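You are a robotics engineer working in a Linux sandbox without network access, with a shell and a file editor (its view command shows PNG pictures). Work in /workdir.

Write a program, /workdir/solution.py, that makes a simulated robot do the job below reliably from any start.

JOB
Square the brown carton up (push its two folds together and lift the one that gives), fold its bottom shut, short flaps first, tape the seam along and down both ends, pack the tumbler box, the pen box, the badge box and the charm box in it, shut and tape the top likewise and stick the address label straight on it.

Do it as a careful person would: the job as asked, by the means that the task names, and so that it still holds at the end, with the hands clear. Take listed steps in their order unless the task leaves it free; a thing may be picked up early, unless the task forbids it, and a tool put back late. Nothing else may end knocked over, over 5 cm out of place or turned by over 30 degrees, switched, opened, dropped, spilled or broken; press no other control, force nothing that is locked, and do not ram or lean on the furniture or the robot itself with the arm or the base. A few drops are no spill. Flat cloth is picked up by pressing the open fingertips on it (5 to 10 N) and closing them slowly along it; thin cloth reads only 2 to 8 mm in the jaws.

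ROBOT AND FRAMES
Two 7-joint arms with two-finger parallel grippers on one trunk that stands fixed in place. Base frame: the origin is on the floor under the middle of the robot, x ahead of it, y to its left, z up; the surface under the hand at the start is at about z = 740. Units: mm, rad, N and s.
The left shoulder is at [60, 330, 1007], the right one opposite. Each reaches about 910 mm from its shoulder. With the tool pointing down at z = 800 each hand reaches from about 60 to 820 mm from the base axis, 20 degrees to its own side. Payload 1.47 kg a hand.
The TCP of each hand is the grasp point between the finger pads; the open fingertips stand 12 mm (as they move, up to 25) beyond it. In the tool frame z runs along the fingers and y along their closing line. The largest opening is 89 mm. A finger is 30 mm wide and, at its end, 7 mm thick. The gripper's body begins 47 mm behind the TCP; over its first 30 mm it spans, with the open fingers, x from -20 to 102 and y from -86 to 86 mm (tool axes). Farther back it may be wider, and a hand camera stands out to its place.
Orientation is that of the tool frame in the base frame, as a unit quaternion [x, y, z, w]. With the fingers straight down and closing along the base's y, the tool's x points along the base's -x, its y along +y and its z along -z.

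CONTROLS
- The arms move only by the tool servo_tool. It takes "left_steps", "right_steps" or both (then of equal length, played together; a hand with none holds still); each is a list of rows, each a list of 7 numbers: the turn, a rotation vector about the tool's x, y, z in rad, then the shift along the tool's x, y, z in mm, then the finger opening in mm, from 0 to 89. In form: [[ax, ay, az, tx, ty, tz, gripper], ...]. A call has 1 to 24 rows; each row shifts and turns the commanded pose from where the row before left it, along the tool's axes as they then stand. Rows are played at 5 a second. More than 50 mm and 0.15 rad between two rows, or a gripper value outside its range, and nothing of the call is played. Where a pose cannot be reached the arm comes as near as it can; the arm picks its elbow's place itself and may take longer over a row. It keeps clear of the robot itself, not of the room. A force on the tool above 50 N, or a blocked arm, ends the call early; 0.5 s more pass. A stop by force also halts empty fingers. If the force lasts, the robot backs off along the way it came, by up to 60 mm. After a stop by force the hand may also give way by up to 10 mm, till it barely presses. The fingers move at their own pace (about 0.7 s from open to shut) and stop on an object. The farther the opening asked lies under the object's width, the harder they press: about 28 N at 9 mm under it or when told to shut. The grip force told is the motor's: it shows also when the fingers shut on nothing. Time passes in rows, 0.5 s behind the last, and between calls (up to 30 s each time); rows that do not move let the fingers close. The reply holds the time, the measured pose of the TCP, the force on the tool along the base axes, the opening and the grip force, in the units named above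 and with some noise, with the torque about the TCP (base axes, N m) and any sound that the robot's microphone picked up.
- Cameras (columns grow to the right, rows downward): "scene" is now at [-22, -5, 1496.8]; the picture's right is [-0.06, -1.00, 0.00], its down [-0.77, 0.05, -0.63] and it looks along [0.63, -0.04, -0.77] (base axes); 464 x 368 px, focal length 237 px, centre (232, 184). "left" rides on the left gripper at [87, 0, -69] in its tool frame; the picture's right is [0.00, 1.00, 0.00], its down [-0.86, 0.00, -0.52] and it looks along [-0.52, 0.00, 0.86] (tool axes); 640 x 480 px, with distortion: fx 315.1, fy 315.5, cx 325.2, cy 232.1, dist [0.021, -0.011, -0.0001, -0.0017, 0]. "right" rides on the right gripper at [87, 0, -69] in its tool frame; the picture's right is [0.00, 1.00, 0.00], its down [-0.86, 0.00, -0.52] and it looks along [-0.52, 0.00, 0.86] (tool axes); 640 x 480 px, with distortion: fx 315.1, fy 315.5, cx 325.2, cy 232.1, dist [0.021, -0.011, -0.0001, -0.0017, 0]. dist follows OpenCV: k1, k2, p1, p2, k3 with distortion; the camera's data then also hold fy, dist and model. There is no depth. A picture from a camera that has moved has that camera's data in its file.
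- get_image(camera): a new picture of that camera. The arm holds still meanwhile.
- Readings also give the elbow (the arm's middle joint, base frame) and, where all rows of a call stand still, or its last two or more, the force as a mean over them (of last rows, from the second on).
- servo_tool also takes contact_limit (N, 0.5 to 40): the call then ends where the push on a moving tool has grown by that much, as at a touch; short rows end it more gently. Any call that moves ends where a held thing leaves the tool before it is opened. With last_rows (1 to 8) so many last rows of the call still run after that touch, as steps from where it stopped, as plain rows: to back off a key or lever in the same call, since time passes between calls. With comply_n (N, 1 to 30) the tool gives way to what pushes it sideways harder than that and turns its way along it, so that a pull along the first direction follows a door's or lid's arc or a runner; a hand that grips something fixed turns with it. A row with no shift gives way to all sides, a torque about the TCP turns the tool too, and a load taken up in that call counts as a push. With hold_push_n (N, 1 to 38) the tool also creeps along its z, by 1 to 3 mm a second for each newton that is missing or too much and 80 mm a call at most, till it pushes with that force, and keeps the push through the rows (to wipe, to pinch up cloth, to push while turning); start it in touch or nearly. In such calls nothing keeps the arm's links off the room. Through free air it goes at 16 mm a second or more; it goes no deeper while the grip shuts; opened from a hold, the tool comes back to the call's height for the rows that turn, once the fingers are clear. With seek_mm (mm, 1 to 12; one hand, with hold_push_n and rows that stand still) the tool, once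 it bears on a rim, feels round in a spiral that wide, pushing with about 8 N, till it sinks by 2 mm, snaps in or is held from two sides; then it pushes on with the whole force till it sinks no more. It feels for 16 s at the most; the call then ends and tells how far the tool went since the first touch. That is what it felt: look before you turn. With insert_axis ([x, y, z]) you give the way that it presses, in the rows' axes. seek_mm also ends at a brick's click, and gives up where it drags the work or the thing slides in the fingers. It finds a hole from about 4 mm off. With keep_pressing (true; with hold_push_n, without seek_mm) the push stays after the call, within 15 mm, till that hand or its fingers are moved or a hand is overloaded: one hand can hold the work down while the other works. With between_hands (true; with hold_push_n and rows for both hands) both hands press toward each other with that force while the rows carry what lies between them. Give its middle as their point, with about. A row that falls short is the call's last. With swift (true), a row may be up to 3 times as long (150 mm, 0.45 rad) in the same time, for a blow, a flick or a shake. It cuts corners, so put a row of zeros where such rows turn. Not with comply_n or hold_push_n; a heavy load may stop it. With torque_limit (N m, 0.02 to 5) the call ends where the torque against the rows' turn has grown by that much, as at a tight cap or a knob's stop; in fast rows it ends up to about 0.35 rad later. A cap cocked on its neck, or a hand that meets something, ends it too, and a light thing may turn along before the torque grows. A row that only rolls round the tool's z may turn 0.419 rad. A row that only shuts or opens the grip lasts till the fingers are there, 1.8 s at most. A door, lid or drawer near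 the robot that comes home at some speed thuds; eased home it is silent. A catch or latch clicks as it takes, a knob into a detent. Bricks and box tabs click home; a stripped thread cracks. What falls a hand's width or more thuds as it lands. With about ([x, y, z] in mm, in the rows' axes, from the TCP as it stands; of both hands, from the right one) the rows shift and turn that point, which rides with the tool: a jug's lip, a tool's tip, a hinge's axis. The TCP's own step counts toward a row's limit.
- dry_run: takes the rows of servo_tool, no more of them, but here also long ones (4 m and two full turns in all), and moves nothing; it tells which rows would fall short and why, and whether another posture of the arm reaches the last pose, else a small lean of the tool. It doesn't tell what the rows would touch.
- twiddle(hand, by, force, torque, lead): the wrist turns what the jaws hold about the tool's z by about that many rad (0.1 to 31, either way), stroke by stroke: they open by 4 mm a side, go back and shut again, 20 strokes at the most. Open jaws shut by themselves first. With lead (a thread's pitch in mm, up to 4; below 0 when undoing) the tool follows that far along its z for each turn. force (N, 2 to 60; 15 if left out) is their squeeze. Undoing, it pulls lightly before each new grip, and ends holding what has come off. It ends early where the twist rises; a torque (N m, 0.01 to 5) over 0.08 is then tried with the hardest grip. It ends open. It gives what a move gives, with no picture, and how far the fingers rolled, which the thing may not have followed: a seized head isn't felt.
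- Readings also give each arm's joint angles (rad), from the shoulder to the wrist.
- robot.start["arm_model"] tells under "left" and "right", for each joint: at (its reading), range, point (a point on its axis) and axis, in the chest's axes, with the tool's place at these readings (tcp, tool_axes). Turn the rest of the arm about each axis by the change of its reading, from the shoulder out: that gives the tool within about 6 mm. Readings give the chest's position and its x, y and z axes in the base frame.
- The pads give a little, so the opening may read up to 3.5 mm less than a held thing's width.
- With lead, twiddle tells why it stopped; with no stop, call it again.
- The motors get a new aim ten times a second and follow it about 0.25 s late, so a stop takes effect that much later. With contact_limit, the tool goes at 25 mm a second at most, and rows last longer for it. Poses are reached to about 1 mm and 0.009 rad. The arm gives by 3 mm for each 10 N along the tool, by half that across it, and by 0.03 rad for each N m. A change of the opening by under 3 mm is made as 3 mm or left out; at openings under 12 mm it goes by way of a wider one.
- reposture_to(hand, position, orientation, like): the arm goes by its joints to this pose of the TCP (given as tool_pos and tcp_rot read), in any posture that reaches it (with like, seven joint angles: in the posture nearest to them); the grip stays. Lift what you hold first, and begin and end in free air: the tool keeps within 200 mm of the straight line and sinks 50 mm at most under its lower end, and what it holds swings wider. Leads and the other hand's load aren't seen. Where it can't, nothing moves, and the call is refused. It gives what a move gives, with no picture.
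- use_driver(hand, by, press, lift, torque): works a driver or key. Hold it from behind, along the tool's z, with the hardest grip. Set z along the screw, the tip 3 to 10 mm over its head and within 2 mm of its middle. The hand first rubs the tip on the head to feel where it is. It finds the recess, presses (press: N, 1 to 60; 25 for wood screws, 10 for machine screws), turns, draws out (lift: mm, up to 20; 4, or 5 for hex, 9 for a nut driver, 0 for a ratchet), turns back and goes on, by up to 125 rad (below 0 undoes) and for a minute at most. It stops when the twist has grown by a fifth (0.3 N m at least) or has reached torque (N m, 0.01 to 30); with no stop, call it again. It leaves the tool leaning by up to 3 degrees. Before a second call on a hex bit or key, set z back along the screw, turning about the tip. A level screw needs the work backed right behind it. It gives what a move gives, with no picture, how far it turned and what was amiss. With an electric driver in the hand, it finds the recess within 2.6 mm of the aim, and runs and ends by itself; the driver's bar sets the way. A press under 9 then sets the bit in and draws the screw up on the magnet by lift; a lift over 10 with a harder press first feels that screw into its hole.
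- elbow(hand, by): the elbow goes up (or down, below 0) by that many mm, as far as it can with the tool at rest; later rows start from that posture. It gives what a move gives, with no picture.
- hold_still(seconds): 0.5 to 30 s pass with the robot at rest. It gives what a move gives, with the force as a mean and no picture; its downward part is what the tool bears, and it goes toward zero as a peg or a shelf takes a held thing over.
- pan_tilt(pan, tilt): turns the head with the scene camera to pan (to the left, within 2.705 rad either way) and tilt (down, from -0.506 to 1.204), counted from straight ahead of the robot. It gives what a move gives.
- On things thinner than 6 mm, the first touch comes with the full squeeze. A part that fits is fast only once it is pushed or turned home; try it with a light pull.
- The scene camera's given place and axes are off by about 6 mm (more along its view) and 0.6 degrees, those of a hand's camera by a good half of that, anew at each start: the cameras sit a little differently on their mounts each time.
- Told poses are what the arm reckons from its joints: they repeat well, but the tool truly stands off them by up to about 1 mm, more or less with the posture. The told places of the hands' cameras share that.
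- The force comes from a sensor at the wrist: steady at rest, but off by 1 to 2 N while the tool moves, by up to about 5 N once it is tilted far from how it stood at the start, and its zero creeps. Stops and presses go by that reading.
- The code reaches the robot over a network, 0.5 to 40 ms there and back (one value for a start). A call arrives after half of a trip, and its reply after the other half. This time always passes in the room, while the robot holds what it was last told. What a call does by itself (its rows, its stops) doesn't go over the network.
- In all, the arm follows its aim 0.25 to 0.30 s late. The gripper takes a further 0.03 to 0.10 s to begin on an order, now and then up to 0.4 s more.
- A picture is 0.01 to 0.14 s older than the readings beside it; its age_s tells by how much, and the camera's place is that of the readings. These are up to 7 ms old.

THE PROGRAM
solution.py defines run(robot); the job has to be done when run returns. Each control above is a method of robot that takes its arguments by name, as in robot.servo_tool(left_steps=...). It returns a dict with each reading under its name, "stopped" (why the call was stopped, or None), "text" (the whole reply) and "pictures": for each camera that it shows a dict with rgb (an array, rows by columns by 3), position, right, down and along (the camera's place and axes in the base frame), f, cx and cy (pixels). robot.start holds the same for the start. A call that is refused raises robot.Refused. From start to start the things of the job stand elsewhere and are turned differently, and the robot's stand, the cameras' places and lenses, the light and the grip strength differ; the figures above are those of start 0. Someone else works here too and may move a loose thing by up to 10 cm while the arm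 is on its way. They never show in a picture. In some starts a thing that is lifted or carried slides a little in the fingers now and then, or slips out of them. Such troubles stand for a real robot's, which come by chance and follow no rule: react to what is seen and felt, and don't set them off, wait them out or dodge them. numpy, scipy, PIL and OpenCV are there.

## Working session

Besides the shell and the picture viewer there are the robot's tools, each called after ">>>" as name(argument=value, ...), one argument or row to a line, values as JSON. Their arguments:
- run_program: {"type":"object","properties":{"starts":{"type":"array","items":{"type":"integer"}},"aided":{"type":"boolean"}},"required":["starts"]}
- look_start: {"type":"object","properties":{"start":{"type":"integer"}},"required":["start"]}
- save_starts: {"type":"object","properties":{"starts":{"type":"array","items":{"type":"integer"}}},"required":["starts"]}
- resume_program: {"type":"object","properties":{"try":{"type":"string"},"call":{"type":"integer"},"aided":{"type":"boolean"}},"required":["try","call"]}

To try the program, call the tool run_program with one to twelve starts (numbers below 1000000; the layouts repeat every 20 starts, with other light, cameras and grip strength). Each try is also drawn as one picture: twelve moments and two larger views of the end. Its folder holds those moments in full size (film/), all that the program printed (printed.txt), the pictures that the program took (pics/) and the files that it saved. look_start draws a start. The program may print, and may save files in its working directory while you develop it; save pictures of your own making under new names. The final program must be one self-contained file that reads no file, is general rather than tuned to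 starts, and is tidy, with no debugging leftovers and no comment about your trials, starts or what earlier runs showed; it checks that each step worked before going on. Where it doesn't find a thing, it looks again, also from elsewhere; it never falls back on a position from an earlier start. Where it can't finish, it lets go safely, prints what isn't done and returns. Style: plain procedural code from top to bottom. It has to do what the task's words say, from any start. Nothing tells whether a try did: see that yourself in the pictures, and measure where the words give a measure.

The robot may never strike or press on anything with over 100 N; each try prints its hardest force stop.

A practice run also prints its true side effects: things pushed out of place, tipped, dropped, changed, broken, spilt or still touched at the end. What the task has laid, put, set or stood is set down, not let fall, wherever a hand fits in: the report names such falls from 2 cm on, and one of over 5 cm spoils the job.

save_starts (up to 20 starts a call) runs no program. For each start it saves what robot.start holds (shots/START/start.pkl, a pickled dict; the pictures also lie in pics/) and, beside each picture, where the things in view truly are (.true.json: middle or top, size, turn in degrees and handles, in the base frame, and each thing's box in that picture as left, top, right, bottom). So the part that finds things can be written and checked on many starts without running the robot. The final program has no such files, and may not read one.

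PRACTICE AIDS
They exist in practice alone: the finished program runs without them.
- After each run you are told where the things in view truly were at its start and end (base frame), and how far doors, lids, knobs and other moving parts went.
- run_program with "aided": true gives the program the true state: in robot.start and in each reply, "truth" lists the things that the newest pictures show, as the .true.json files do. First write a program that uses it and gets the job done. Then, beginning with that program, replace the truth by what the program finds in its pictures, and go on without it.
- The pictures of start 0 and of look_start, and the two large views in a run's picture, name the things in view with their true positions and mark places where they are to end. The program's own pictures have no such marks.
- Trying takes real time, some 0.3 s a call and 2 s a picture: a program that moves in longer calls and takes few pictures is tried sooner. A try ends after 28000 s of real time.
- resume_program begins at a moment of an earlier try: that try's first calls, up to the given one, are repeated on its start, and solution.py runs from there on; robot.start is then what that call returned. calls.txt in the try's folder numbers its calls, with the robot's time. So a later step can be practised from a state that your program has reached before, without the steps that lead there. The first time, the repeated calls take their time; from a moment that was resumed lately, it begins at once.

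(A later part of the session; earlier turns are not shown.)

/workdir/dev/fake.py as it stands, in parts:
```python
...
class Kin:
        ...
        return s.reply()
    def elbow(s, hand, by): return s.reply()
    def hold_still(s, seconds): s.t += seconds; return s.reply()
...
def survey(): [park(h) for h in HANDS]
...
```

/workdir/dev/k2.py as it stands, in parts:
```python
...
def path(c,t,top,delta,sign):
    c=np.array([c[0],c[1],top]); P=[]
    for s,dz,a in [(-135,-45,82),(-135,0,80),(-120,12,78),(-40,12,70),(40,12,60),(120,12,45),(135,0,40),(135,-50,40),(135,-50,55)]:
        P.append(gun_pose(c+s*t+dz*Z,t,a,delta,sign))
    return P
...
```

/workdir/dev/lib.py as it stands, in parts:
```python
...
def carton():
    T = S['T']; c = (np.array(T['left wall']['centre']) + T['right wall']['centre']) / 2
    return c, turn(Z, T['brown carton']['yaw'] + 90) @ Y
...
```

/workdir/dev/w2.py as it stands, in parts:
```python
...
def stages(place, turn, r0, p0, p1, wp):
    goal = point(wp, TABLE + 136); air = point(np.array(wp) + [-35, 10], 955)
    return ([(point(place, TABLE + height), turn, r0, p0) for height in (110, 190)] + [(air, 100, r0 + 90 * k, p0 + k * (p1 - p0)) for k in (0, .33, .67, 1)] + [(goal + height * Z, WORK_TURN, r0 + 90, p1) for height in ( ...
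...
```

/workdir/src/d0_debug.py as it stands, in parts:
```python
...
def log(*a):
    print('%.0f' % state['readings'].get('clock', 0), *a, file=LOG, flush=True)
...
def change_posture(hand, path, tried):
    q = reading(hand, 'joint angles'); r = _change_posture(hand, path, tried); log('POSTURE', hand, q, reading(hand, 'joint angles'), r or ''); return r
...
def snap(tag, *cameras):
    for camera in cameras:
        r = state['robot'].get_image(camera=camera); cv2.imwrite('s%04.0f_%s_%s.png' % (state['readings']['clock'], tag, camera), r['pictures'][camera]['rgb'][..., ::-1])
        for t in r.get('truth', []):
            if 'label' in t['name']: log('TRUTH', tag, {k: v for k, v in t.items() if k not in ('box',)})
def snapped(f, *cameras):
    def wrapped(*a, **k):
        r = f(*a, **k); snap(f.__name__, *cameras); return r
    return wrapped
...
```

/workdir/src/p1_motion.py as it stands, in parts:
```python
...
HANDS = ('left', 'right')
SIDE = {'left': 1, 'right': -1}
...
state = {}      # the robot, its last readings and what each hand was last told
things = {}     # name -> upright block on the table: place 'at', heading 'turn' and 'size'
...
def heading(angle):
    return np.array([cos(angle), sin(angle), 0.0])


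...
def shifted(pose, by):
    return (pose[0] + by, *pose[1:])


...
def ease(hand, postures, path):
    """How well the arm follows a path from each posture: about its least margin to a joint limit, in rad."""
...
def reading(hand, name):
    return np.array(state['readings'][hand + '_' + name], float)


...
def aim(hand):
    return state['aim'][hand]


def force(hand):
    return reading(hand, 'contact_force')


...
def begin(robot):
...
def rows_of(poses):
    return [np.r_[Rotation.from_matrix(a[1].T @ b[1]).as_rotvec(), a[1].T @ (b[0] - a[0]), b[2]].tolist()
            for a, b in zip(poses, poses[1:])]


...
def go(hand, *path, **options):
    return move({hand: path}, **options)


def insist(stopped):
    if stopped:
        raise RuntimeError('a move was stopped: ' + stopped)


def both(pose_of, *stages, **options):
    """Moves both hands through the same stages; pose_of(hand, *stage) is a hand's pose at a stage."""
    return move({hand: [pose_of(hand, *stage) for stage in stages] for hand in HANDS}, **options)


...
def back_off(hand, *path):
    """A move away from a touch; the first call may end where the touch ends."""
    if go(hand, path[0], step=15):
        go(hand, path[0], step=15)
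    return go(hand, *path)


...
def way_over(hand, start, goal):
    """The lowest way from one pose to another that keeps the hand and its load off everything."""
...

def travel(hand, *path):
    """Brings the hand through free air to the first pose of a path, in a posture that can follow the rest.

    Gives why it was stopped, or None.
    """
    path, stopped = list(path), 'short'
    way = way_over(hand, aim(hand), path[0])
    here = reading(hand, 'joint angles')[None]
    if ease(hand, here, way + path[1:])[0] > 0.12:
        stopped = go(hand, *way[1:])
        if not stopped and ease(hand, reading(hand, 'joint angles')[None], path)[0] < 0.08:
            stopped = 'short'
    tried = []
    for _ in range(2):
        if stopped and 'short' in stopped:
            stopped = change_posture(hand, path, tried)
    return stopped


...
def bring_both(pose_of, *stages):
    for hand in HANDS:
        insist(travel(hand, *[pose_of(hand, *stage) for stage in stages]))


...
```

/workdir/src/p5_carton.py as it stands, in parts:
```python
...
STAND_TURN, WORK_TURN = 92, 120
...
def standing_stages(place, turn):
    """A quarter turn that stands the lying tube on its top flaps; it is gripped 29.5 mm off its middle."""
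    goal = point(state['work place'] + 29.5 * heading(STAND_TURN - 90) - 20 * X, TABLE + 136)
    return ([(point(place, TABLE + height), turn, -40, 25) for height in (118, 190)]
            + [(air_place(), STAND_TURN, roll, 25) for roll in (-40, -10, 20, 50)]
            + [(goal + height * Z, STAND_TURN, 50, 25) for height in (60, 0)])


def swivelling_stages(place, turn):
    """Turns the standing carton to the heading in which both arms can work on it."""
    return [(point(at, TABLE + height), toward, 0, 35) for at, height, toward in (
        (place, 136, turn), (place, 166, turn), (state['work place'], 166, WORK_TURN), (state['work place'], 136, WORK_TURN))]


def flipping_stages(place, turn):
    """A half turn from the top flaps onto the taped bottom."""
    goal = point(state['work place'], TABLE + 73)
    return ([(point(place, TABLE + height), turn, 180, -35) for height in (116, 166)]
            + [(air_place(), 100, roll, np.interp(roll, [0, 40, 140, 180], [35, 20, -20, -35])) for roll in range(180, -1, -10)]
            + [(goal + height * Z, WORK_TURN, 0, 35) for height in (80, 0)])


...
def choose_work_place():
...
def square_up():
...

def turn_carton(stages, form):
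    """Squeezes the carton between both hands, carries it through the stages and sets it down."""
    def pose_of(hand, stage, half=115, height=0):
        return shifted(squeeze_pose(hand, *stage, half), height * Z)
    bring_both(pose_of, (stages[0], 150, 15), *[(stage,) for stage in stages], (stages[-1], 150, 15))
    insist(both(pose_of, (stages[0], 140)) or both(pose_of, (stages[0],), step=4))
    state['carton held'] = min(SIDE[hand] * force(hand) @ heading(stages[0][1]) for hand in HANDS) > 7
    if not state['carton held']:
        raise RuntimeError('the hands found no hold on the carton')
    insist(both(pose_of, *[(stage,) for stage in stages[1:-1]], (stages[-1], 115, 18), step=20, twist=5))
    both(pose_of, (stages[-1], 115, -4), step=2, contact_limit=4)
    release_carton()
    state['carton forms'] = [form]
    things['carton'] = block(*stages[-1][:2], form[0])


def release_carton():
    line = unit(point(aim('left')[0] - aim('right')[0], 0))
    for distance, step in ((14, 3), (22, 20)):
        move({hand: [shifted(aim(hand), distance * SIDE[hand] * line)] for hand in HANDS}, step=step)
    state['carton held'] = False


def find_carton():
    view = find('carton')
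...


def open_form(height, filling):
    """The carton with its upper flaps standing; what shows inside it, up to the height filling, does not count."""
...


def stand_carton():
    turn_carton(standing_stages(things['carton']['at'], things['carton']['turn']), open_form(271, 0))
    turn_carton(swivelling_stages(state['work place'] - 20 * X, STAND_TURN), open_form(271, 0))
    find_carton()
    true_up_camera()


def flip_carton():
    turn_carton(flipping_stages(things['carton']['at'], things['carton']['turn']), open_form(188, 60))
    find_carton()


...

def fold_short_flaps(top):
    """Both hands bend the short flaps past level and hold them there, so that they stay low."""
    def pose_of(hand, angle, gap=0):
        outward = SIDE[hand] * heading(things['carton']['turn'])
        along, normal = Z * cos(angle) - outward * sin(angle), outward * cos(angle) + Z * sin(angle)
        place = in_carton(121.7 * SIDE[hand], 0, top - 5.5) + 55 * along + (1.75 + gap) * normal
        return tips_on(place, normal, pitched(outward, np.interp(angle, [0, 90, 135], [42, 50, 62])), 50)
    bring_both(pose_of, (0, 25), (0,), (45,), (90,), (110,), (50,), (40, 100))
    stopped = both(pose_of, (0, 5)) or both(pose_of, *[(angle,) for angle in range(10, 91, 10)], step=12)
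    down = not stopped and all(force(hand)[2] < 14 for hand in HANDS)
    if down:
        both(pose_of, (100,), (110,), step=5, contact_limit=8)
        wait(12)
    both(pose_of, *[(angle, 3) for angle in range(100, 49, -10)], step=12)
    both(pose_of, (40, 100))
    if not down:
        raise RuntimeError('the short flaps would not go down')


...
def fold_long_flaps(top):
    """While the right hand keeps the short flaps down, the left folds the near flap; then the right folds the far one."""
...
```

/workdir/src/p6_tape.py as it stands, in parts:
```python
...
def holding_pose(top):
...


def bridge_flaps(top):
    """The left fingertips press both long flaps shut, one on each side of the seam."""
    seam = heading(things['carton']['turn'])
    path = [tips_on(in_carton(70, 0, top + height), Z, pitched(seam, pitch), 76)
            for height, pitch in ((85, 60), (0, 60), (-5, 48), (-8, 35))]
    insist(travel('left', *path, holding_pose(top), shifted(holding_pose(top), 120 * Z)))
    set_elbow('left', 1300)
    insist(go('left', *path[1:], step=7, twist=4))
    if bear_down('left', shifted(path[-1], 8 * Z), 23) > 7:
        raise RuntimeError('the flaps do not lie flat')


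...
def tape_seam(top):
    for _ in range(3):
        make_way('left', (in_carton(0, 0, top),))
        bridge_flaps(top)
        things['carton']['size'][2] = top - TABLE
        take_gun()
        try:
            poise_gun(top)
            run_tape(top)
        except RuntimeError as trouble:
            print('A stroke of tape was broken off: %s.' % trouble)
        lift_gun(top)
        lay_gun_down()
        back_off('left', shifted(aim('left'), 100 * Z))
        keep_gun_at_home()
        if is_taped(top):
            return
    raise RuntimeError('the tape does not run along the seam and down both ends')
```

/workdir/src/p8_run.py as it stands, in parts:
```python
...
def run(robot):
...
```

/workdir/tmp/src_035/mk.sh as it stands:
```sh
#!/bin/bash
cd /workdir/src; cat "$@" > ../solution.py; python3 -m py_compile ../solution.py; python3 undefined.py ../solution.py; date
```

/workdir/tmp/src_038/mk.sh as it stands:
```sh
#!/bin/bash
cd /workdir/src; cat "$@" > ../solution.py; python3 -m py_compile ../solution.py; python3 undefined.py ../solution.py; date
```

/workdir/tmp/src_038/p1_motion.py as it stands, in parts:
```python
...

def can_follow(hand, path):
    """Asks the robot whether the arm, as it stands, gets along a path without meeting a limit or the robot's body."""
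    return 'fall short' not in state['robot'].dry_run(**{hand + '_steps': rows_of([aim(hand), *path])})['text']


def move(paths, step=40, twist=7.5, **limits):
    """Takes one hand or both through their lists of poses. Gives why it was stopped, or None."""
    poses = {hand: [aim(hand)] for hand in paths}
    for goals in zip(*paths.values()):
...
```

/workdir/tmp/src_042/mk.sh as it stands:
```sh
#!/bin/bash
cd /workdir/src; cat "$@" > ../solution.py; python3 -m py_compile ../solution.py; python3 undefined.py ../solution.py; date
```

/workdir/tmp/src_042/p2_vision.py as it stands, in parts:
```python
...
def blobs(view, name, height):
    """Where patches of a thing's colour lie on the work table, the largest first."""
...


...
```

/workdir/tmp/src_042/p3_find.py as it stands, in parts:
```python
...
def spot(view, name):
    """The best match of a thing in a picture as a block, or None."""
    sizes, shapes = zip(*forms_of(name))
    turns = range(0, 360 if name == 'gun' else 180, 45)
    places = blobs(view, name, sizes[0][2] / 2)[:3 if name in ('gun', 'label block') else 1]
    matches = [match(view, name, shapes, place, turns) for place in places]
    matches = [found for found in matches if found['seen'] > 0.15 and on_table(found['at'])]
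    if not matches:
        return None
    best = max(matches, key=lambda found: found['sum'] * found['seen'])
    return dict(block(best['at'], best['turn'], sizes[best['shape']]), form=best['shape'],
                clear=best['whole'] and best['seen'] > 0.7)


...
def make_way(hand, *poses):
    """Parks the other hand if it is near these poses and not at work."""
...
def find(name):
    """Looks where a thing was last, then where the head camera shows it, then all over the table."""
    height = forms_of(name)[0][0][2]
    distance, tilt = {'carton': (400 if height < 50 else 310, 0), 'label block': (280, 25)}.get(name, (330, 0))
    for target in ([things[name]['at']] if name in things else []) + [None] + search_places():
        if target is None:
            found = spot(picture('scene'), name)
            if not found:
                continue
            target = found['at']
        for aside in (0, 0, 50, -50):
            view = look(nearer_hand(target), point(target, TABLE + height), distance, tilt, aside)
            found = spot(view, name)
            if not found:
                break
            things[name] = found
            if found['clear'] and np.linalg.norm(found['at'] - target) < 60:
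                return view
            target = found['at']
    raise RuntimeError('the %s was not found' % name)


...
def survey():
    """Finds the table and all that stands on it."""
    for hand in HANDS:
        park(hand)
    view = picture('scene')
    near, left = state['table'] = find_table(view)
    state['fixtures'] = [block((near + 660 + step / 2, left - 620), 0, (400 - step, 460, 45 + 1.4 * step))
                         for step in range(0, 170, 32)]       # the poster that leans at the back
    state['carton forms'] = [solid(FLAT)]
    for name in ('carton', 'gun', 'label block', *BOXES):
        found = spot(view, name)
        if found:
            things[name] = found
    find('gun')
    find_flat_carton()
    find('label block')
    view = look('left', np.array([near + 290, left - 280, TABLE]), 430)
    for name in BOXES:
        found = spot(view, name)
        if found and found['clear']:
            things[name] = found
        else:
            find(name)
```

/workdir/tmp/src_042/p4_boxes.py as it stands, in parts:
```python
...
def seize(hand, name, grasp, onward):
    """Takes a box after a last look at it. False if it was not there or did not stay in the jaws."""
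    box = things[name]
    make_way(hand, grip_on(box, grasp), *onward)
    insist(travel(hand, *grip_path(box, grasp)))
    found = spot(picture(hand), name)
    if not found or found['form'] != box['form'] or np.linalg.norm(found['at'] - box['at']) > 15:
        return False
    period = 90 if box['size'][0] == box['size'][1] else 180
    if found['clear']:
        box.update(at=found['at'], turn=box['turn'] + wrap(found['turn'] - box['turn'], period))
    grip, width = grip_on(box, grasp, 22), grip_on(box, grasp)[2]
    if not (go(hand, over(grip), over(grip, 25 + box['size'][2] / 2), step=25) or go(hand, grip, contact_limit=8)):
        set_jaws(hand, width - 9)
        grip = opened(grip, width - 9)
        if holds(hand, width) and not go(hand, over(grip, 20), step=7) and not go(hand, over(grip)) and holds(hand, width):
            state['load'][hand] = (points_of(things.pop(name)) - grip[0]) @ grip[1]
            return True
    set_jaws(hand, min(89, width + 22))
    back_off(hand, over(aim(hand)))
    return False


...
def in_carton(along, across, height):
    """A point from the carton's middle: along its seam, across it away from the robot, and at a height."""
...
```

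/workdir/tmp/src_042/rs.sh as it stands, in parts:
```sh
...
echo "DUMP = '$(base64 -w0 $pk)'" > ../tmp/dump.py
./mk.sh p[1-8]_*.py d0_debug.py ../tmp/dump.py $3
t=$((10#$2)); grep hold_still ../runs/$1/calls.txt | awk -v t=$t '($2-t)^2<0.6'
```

```bash
cd /workdir/src; cp -r /workdir/src /workdir/tmp/src_044; python3 - <<'E'
def sub(f, a, b):
    s = open(f).read(); assert s.count(a) == 1, (f, a, s.count(a)); open(f, 'w').write(s.replace(a, b))
sub('p1_motion.py', '''def travel(hand, *path):''', '''def can_follow(hand, path):
    """Whether the arm as it stands gets along a path, both by its model and by the robot's dry run."""
    poses = [aim(hand), *path]
    return (ease(hand, reading(hand, 'joint angles')[None], poses)[0] > 0.03
            and 'fall short' not in state['robot'].dry_run(**{hand + '_steps': rows_of(poses)[:24]})['text'])


def travel(hand, *path):''')
sub('p1_motion.py', '''    path, stopped = list(path), 'short'
    way = way_over(hand, aim(hand), path[0])
    here = reading(hand, 'joint angles')[None]
    if ease(hand, here, way + path[1:])[0] > 0.12:
        stopped = go(hand, *way[1:])
        if not stopped and ease(hand, reading(hand, 'joint angles')[None], path)[0] < 0.08:
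            stopped = 'short'
    tried = []
    for _ in range(2):
        if stopped and 'short' in stopped:
            stopped = change_posture(hand, path, tried)
    return stopped
''', '''    path, stopped, tried = list(path), 'short', []
    way = way_over(hand, aim(hand), path[0])
    if ease(hand, reading(hand, 'joint angles')[None], way + path[1:])[0] > 0.12:
        stopped = go(hand, *way[1:])
    for _ in range(4):
        if 'short' not in stopped if stopped else len(path) == 1 or can_follow(hand, path[1:]):
            break
        stopped = change_posture(hand, path, tried)
    return stopped
''')
sub('p3_find.py', '''    places = blobs(view, name, sizes[0][2] / 2)[:3 if name in ('gun', 'label block') else 1]
''', '''    places = blobs(view, name, sizes[0][2] / 2)[:{'gun': 3, 'label block': 6}.get(name, 1)]
''')
sub('p3_find.py', '''            things[name] = found
            if found['clear'] and np.linalg.norm(found['at'] - target) < 60:
                return view
''', '''            if found['clear']:
                things[name] = found
                if np.linalg.norm(found['at'] - target) < 60:
                    return view
''')
sub('p3_find.py', "        if found and found['clear']:\n            things[name] = found\n        else:", "        if found and found['clear'] and found['form'] == 0:\n            things[name] = found\n        else:")
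sub('p5_carton.py', '''def turn_carton(stages, form):''', '''def persist(step, *arguments):
    """Runs a step on the carton. If it fails with the carton standing, looks at it anew and runs the step again."""
    for attempts_left in (2, 1, 0):
        try:
            return step(*arguments)
        except RuntimeError as trouble:
            if not attempts_left or state.get('carton held'):
                raise
            print('A step is tried again: %s.' % trouble)
        for hand in HANDS:
            back_off(hand, shifted(aim(hand), 100 * Z))
        find_carton()


def turn_carton(stages_from, form):''')
sub('p5_carton.py', '''    bring_both(pose_of, (stages[0], 150, 15), *[(stage,) for stage in stages], (stages[-1], 150, 15))
    insist(both(pose_of, (stages[0], 140)) or both(pose_of, (stages[0],), step=4))
    state['carton held'] = min(SIDE[hand] * force(hand) @ heading(stages[0][1]) for hand in HANDS) > 7
    if not state['carton held']:
        raise RuntimeError('the hands found no hold on the carton')
''', '''    stages = stages_from(things['carton']['at'], things['carton']['turn'])
    bring_both(pose_of, (stages[0], 150, 15), *[(stage,) for stage in stages], (stages[-1], 150, 15))
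    stopped = both(pose_of, (stages[0], 140)) or both(pose_of, (stages[0],), step=4)
    if stopped or min(SIDE[hand] * force(hand) @ heading(stages[0][1]) for hand in HANDS) < 7:
        release_carton()
        raise RuntimeError('the hands found no hold on the carton')
    state['carton held'] = True
''')
sub('p5_carton.py', '''    turn_carton(standing_stages(things['carton']['at'], things['carton']['turn']), open_form(271, 0))
    turn_carton(swivelling_stages(state['work place'] - 20 * X, STAND_TURN), open_form(271, 0))
''', '''    persist(turn_carton, standing_stages, open_form(271, 0))
    things['carton']['at'] = state['work place'] - 20 * X
    persist(turn_carton, swivelling_stages, open_form(271, 0))
''')
sub('p5_carton.py', "    turn_carton(flipping_stages(things['carton']['at'], things['carton']['turn']), open_form(188, 60))", "    persist(turn_carton, flipping_stages, open_form(188, 60))")
sub('p5_carton.py', "    fold_short_flaps(top)\n    fold_long_flaps(top)\n", "    persist(fold_short_flaps, top)\n    persist(fold_long_flaps, top)\n")
sub('p6_tape.py', "        make_way('left', (in_carton(0, 0, top),))\n        bridge_flaps(top)\n", "        persist(bridge_flaps, top)\n")
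sub('p6_tape.py', "    insist(travel('left', *path, holding_pose(top)", "    make_way('left', *path)\n    insist(travel('left', *path, holding_pose(top)")
s = open('d0_debug.py').read()
s += '''_can_follow = can_follow
def can_follow(hand, path):
    e = ease(hand, reading(hand, 'joint angles')[None], [aim(hand), *path])[0]
    t = state['robot'].dry_run(**{hand + '_steps': rows_of([aim(hand), *path])[:24]})['text']; ok = e > 0.03 and 'fall short' not in t
    if not ok: log('CANNOT', hand, 'ease %.2f' % e, reading(hand, 'joint angles').round(2).tolist(), len(path), t[:220].replace('\\n', ' | '))
    return ok
'''
s = s.replace("r = f(*a, **k); snap(f.__name__, *cameras); return r", "r = f(*a, **k); snap('label', *cameras); return r")
open('d0_debug.py', 'w').write(s)
E
sed -i 's/    def elbow(s, hand, by): return s.reply()/    def elbow(s, hand, by): return s.reply()\n    def dry_run(s, **k):\n        rows = list(k.values())[0]; r = np.array(rows); assert 0 < len(rows) <= 24 and np.linalg.norm(r[:, :3], axis=1).sum() < 12 and np.linalg.norm(r[:, 3:6], axis=1).sum() < 3900\n        return {"text": ""}/' ../dev/fake.py
./mk.sh p[1-8]_*.py d0_debug.py; time ../dev/all.sh
```

```text
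undefined Spy line 1749
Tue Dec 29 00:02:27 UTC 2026
0: r:bad Pl Pl Pr Pr Pr Pr Pl Pl l:tum r:tum r:pen r:bad r:cha Pr Pl Pr Pr Pr Pl Pl Pl Pl Pl OK
1: Pl drag l:pen Pl Pl Pr Pl Pr Pr Pl Pr Pl Pr Pr Pr Pl Pl l:tum r:tum Pl r:pen r:bad r:cha Pr Pl Pr Pr Pr Pr Pl Pl OK
2: Pl Pr Pr Pr Pl Pl Pr Pr Pr Pl Pl l:tum Pl r:tum Pl l:pen r:pen r:bad r:cha Pr r:cha Pl Pr Pl Pr Pr Pr Pl Pl Pl Pl OK
3: Pr drag Pl Pr Pl Pr Pl Pr Pr Pr Pl l:tum Pl Pl r:tum l:pen Pl r:pen r:bad r:cha Pr r:cha Pl Pr Pr Pr Pl Pl OK
4: Pl Pr Pl Pr Pl Pr Pr Pr Pr Pl r:tum l:pen Pl r:pen l:bad Pl Pl r:bad r:cha Pr Pl Pr Pr Pr Pl Pl Pl OK
5: drag Pr Pl Pr Pr Pr Pr Pr Pl l:tum r:tum r:pen r:bad l:cha Pl r:cha Pl Pl Pl Pl Pr Pr Pr Pl Pl Pl Pl OK
6: l:pen Pl Pl Pr Pl Pr [travel<fold_long_flaps<persist: right fell short] Pr Pl Pr Pr Pr Pl Pl l:tum r:tum r:pen r:bad Pr l:cha r:cha Pr Pl Pr Pr Pr Pl Pl OK
7: Pr Pl Pr Pr Pr Pl l:tum Pl r:tum r:pen r:bad r:cha Pl Pr Pr Pr Pl Pl Pl OK
8: l:pen Pr Pl Pl Pr Pr Pr [back_off<tape_seam<run: left fell short] [back_off<tape_seam<run: left fell short] [back_off<tape_seam<run: left fell short] Pl Pl l:tum r:tum Pl r:pen r:bad Pr r:cha Pr Pr Pr Pr Pr Pl Pl Pl OK
9: Pr Pl Pr Pr Pl Pr Pr Pr Pl r:tum r:pen r:bad l:cha r:cha Pr Pr Pr Pr Pl Pl Pl Pl Pl OK
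10: l:pen Pl Pl Pr Pl Pr Pr Pr Pr Pl Pl l:tum Pl r:tum r:pen r:bad r:cha Pr Pl Pr Pr Pr Pl Pl Pl OK
11: Pl Pr Pl Pl Pl Pr Pr Pr Pr Pl Pl l:tum Pl r:tum r:pen l:bad r:bad Pr r:cha Pl Pr Pr Pr Pl Pl Pl OK
12: Pr r:cha Pr Pr Pr Pr Pl Pr Pr Pr Pl l:tum Pl Pl r:tum r:pen r:bad Pr r:cha Pl Pr Pr Pr [cp<cp<travel: left fell short] Pl Pl OK
13: l:tum r:pen Pl Pr Pr Pr Pl Pr Pr Pr Pl r:tum r:pen r:bad r:cha Pr Pr Pr Pl Pl Pl Pl Pl OK
14: Pl drag l:pen Pr Pl Pr Pr Pr [cp<cp<travel: right fell short] Pr Pr Pr Pr Pl l:tum Pl r:tum r:pen r:bad l:cha Pl r:cha Pl Pr Pr Pr Pl Pl Pl Pl OK
15: drag r:pen Pl Pr Pr Pl Pr Pr Pr Pr Pl Pl l:tum Pl r:tum r:pen r:bad r:cha Pr Pl Pr Pr Pr Pl Pl Pl Pl Pl OK
16: l:bad Pl Pr Pl Pr Pl Pr Pr Pr Pr Pl l:tum r:tum r:pen r:bad r:cha Pr r:cha Pr Pr Pr Pl Pl Pl Pl OK
17: [cp<cp<travel: left fell short] Pl Pl Pr Pr Pr Pl Pr Pr Pr Pl r:tum r:pen r:bad l:cha r:cha Pl Pl Pr Pr Pr Pl Pl Pl OK
18: drag l:pen Pr Pl Pr Pl Pr Pl Pr [travel<fold_long_flaps<persist: right fell short] Pr Pl Pl Pr Pr Pr Pl Pl l:tum Pl r:tum l:pen r:pen l:bad r:bad r:cha Pr Pl Pr Pr Pr Pr Pl Pl Pl Pl OK
19: Pl Pr Pr [cp<cp<travel: right fell short] Pr Pr Pr Pr Pl l:tum Pl r:tum l:pen r:pen r:bad l:cha r:cha Pl Pl Pr Pr Pr Pl Pl OK
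real	4m34.774s
user	8m24.502s
sys	0m0.365s
```

```bash
cd /workdir/src; cat > ../dev/b2.py <<'E'
def run(robot):
    begin(robot)
    try:
        survey(); choose_work_place(); square_up(); stand_carton()
    except Exception as e: log(traceback.format_exc()); print(e)
E
./mk.sh p[1-8]_*.py d0_debug.py ../dev/b2.py
```

```text
undefined Spy line 1749
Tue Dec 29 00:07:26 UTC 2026
```

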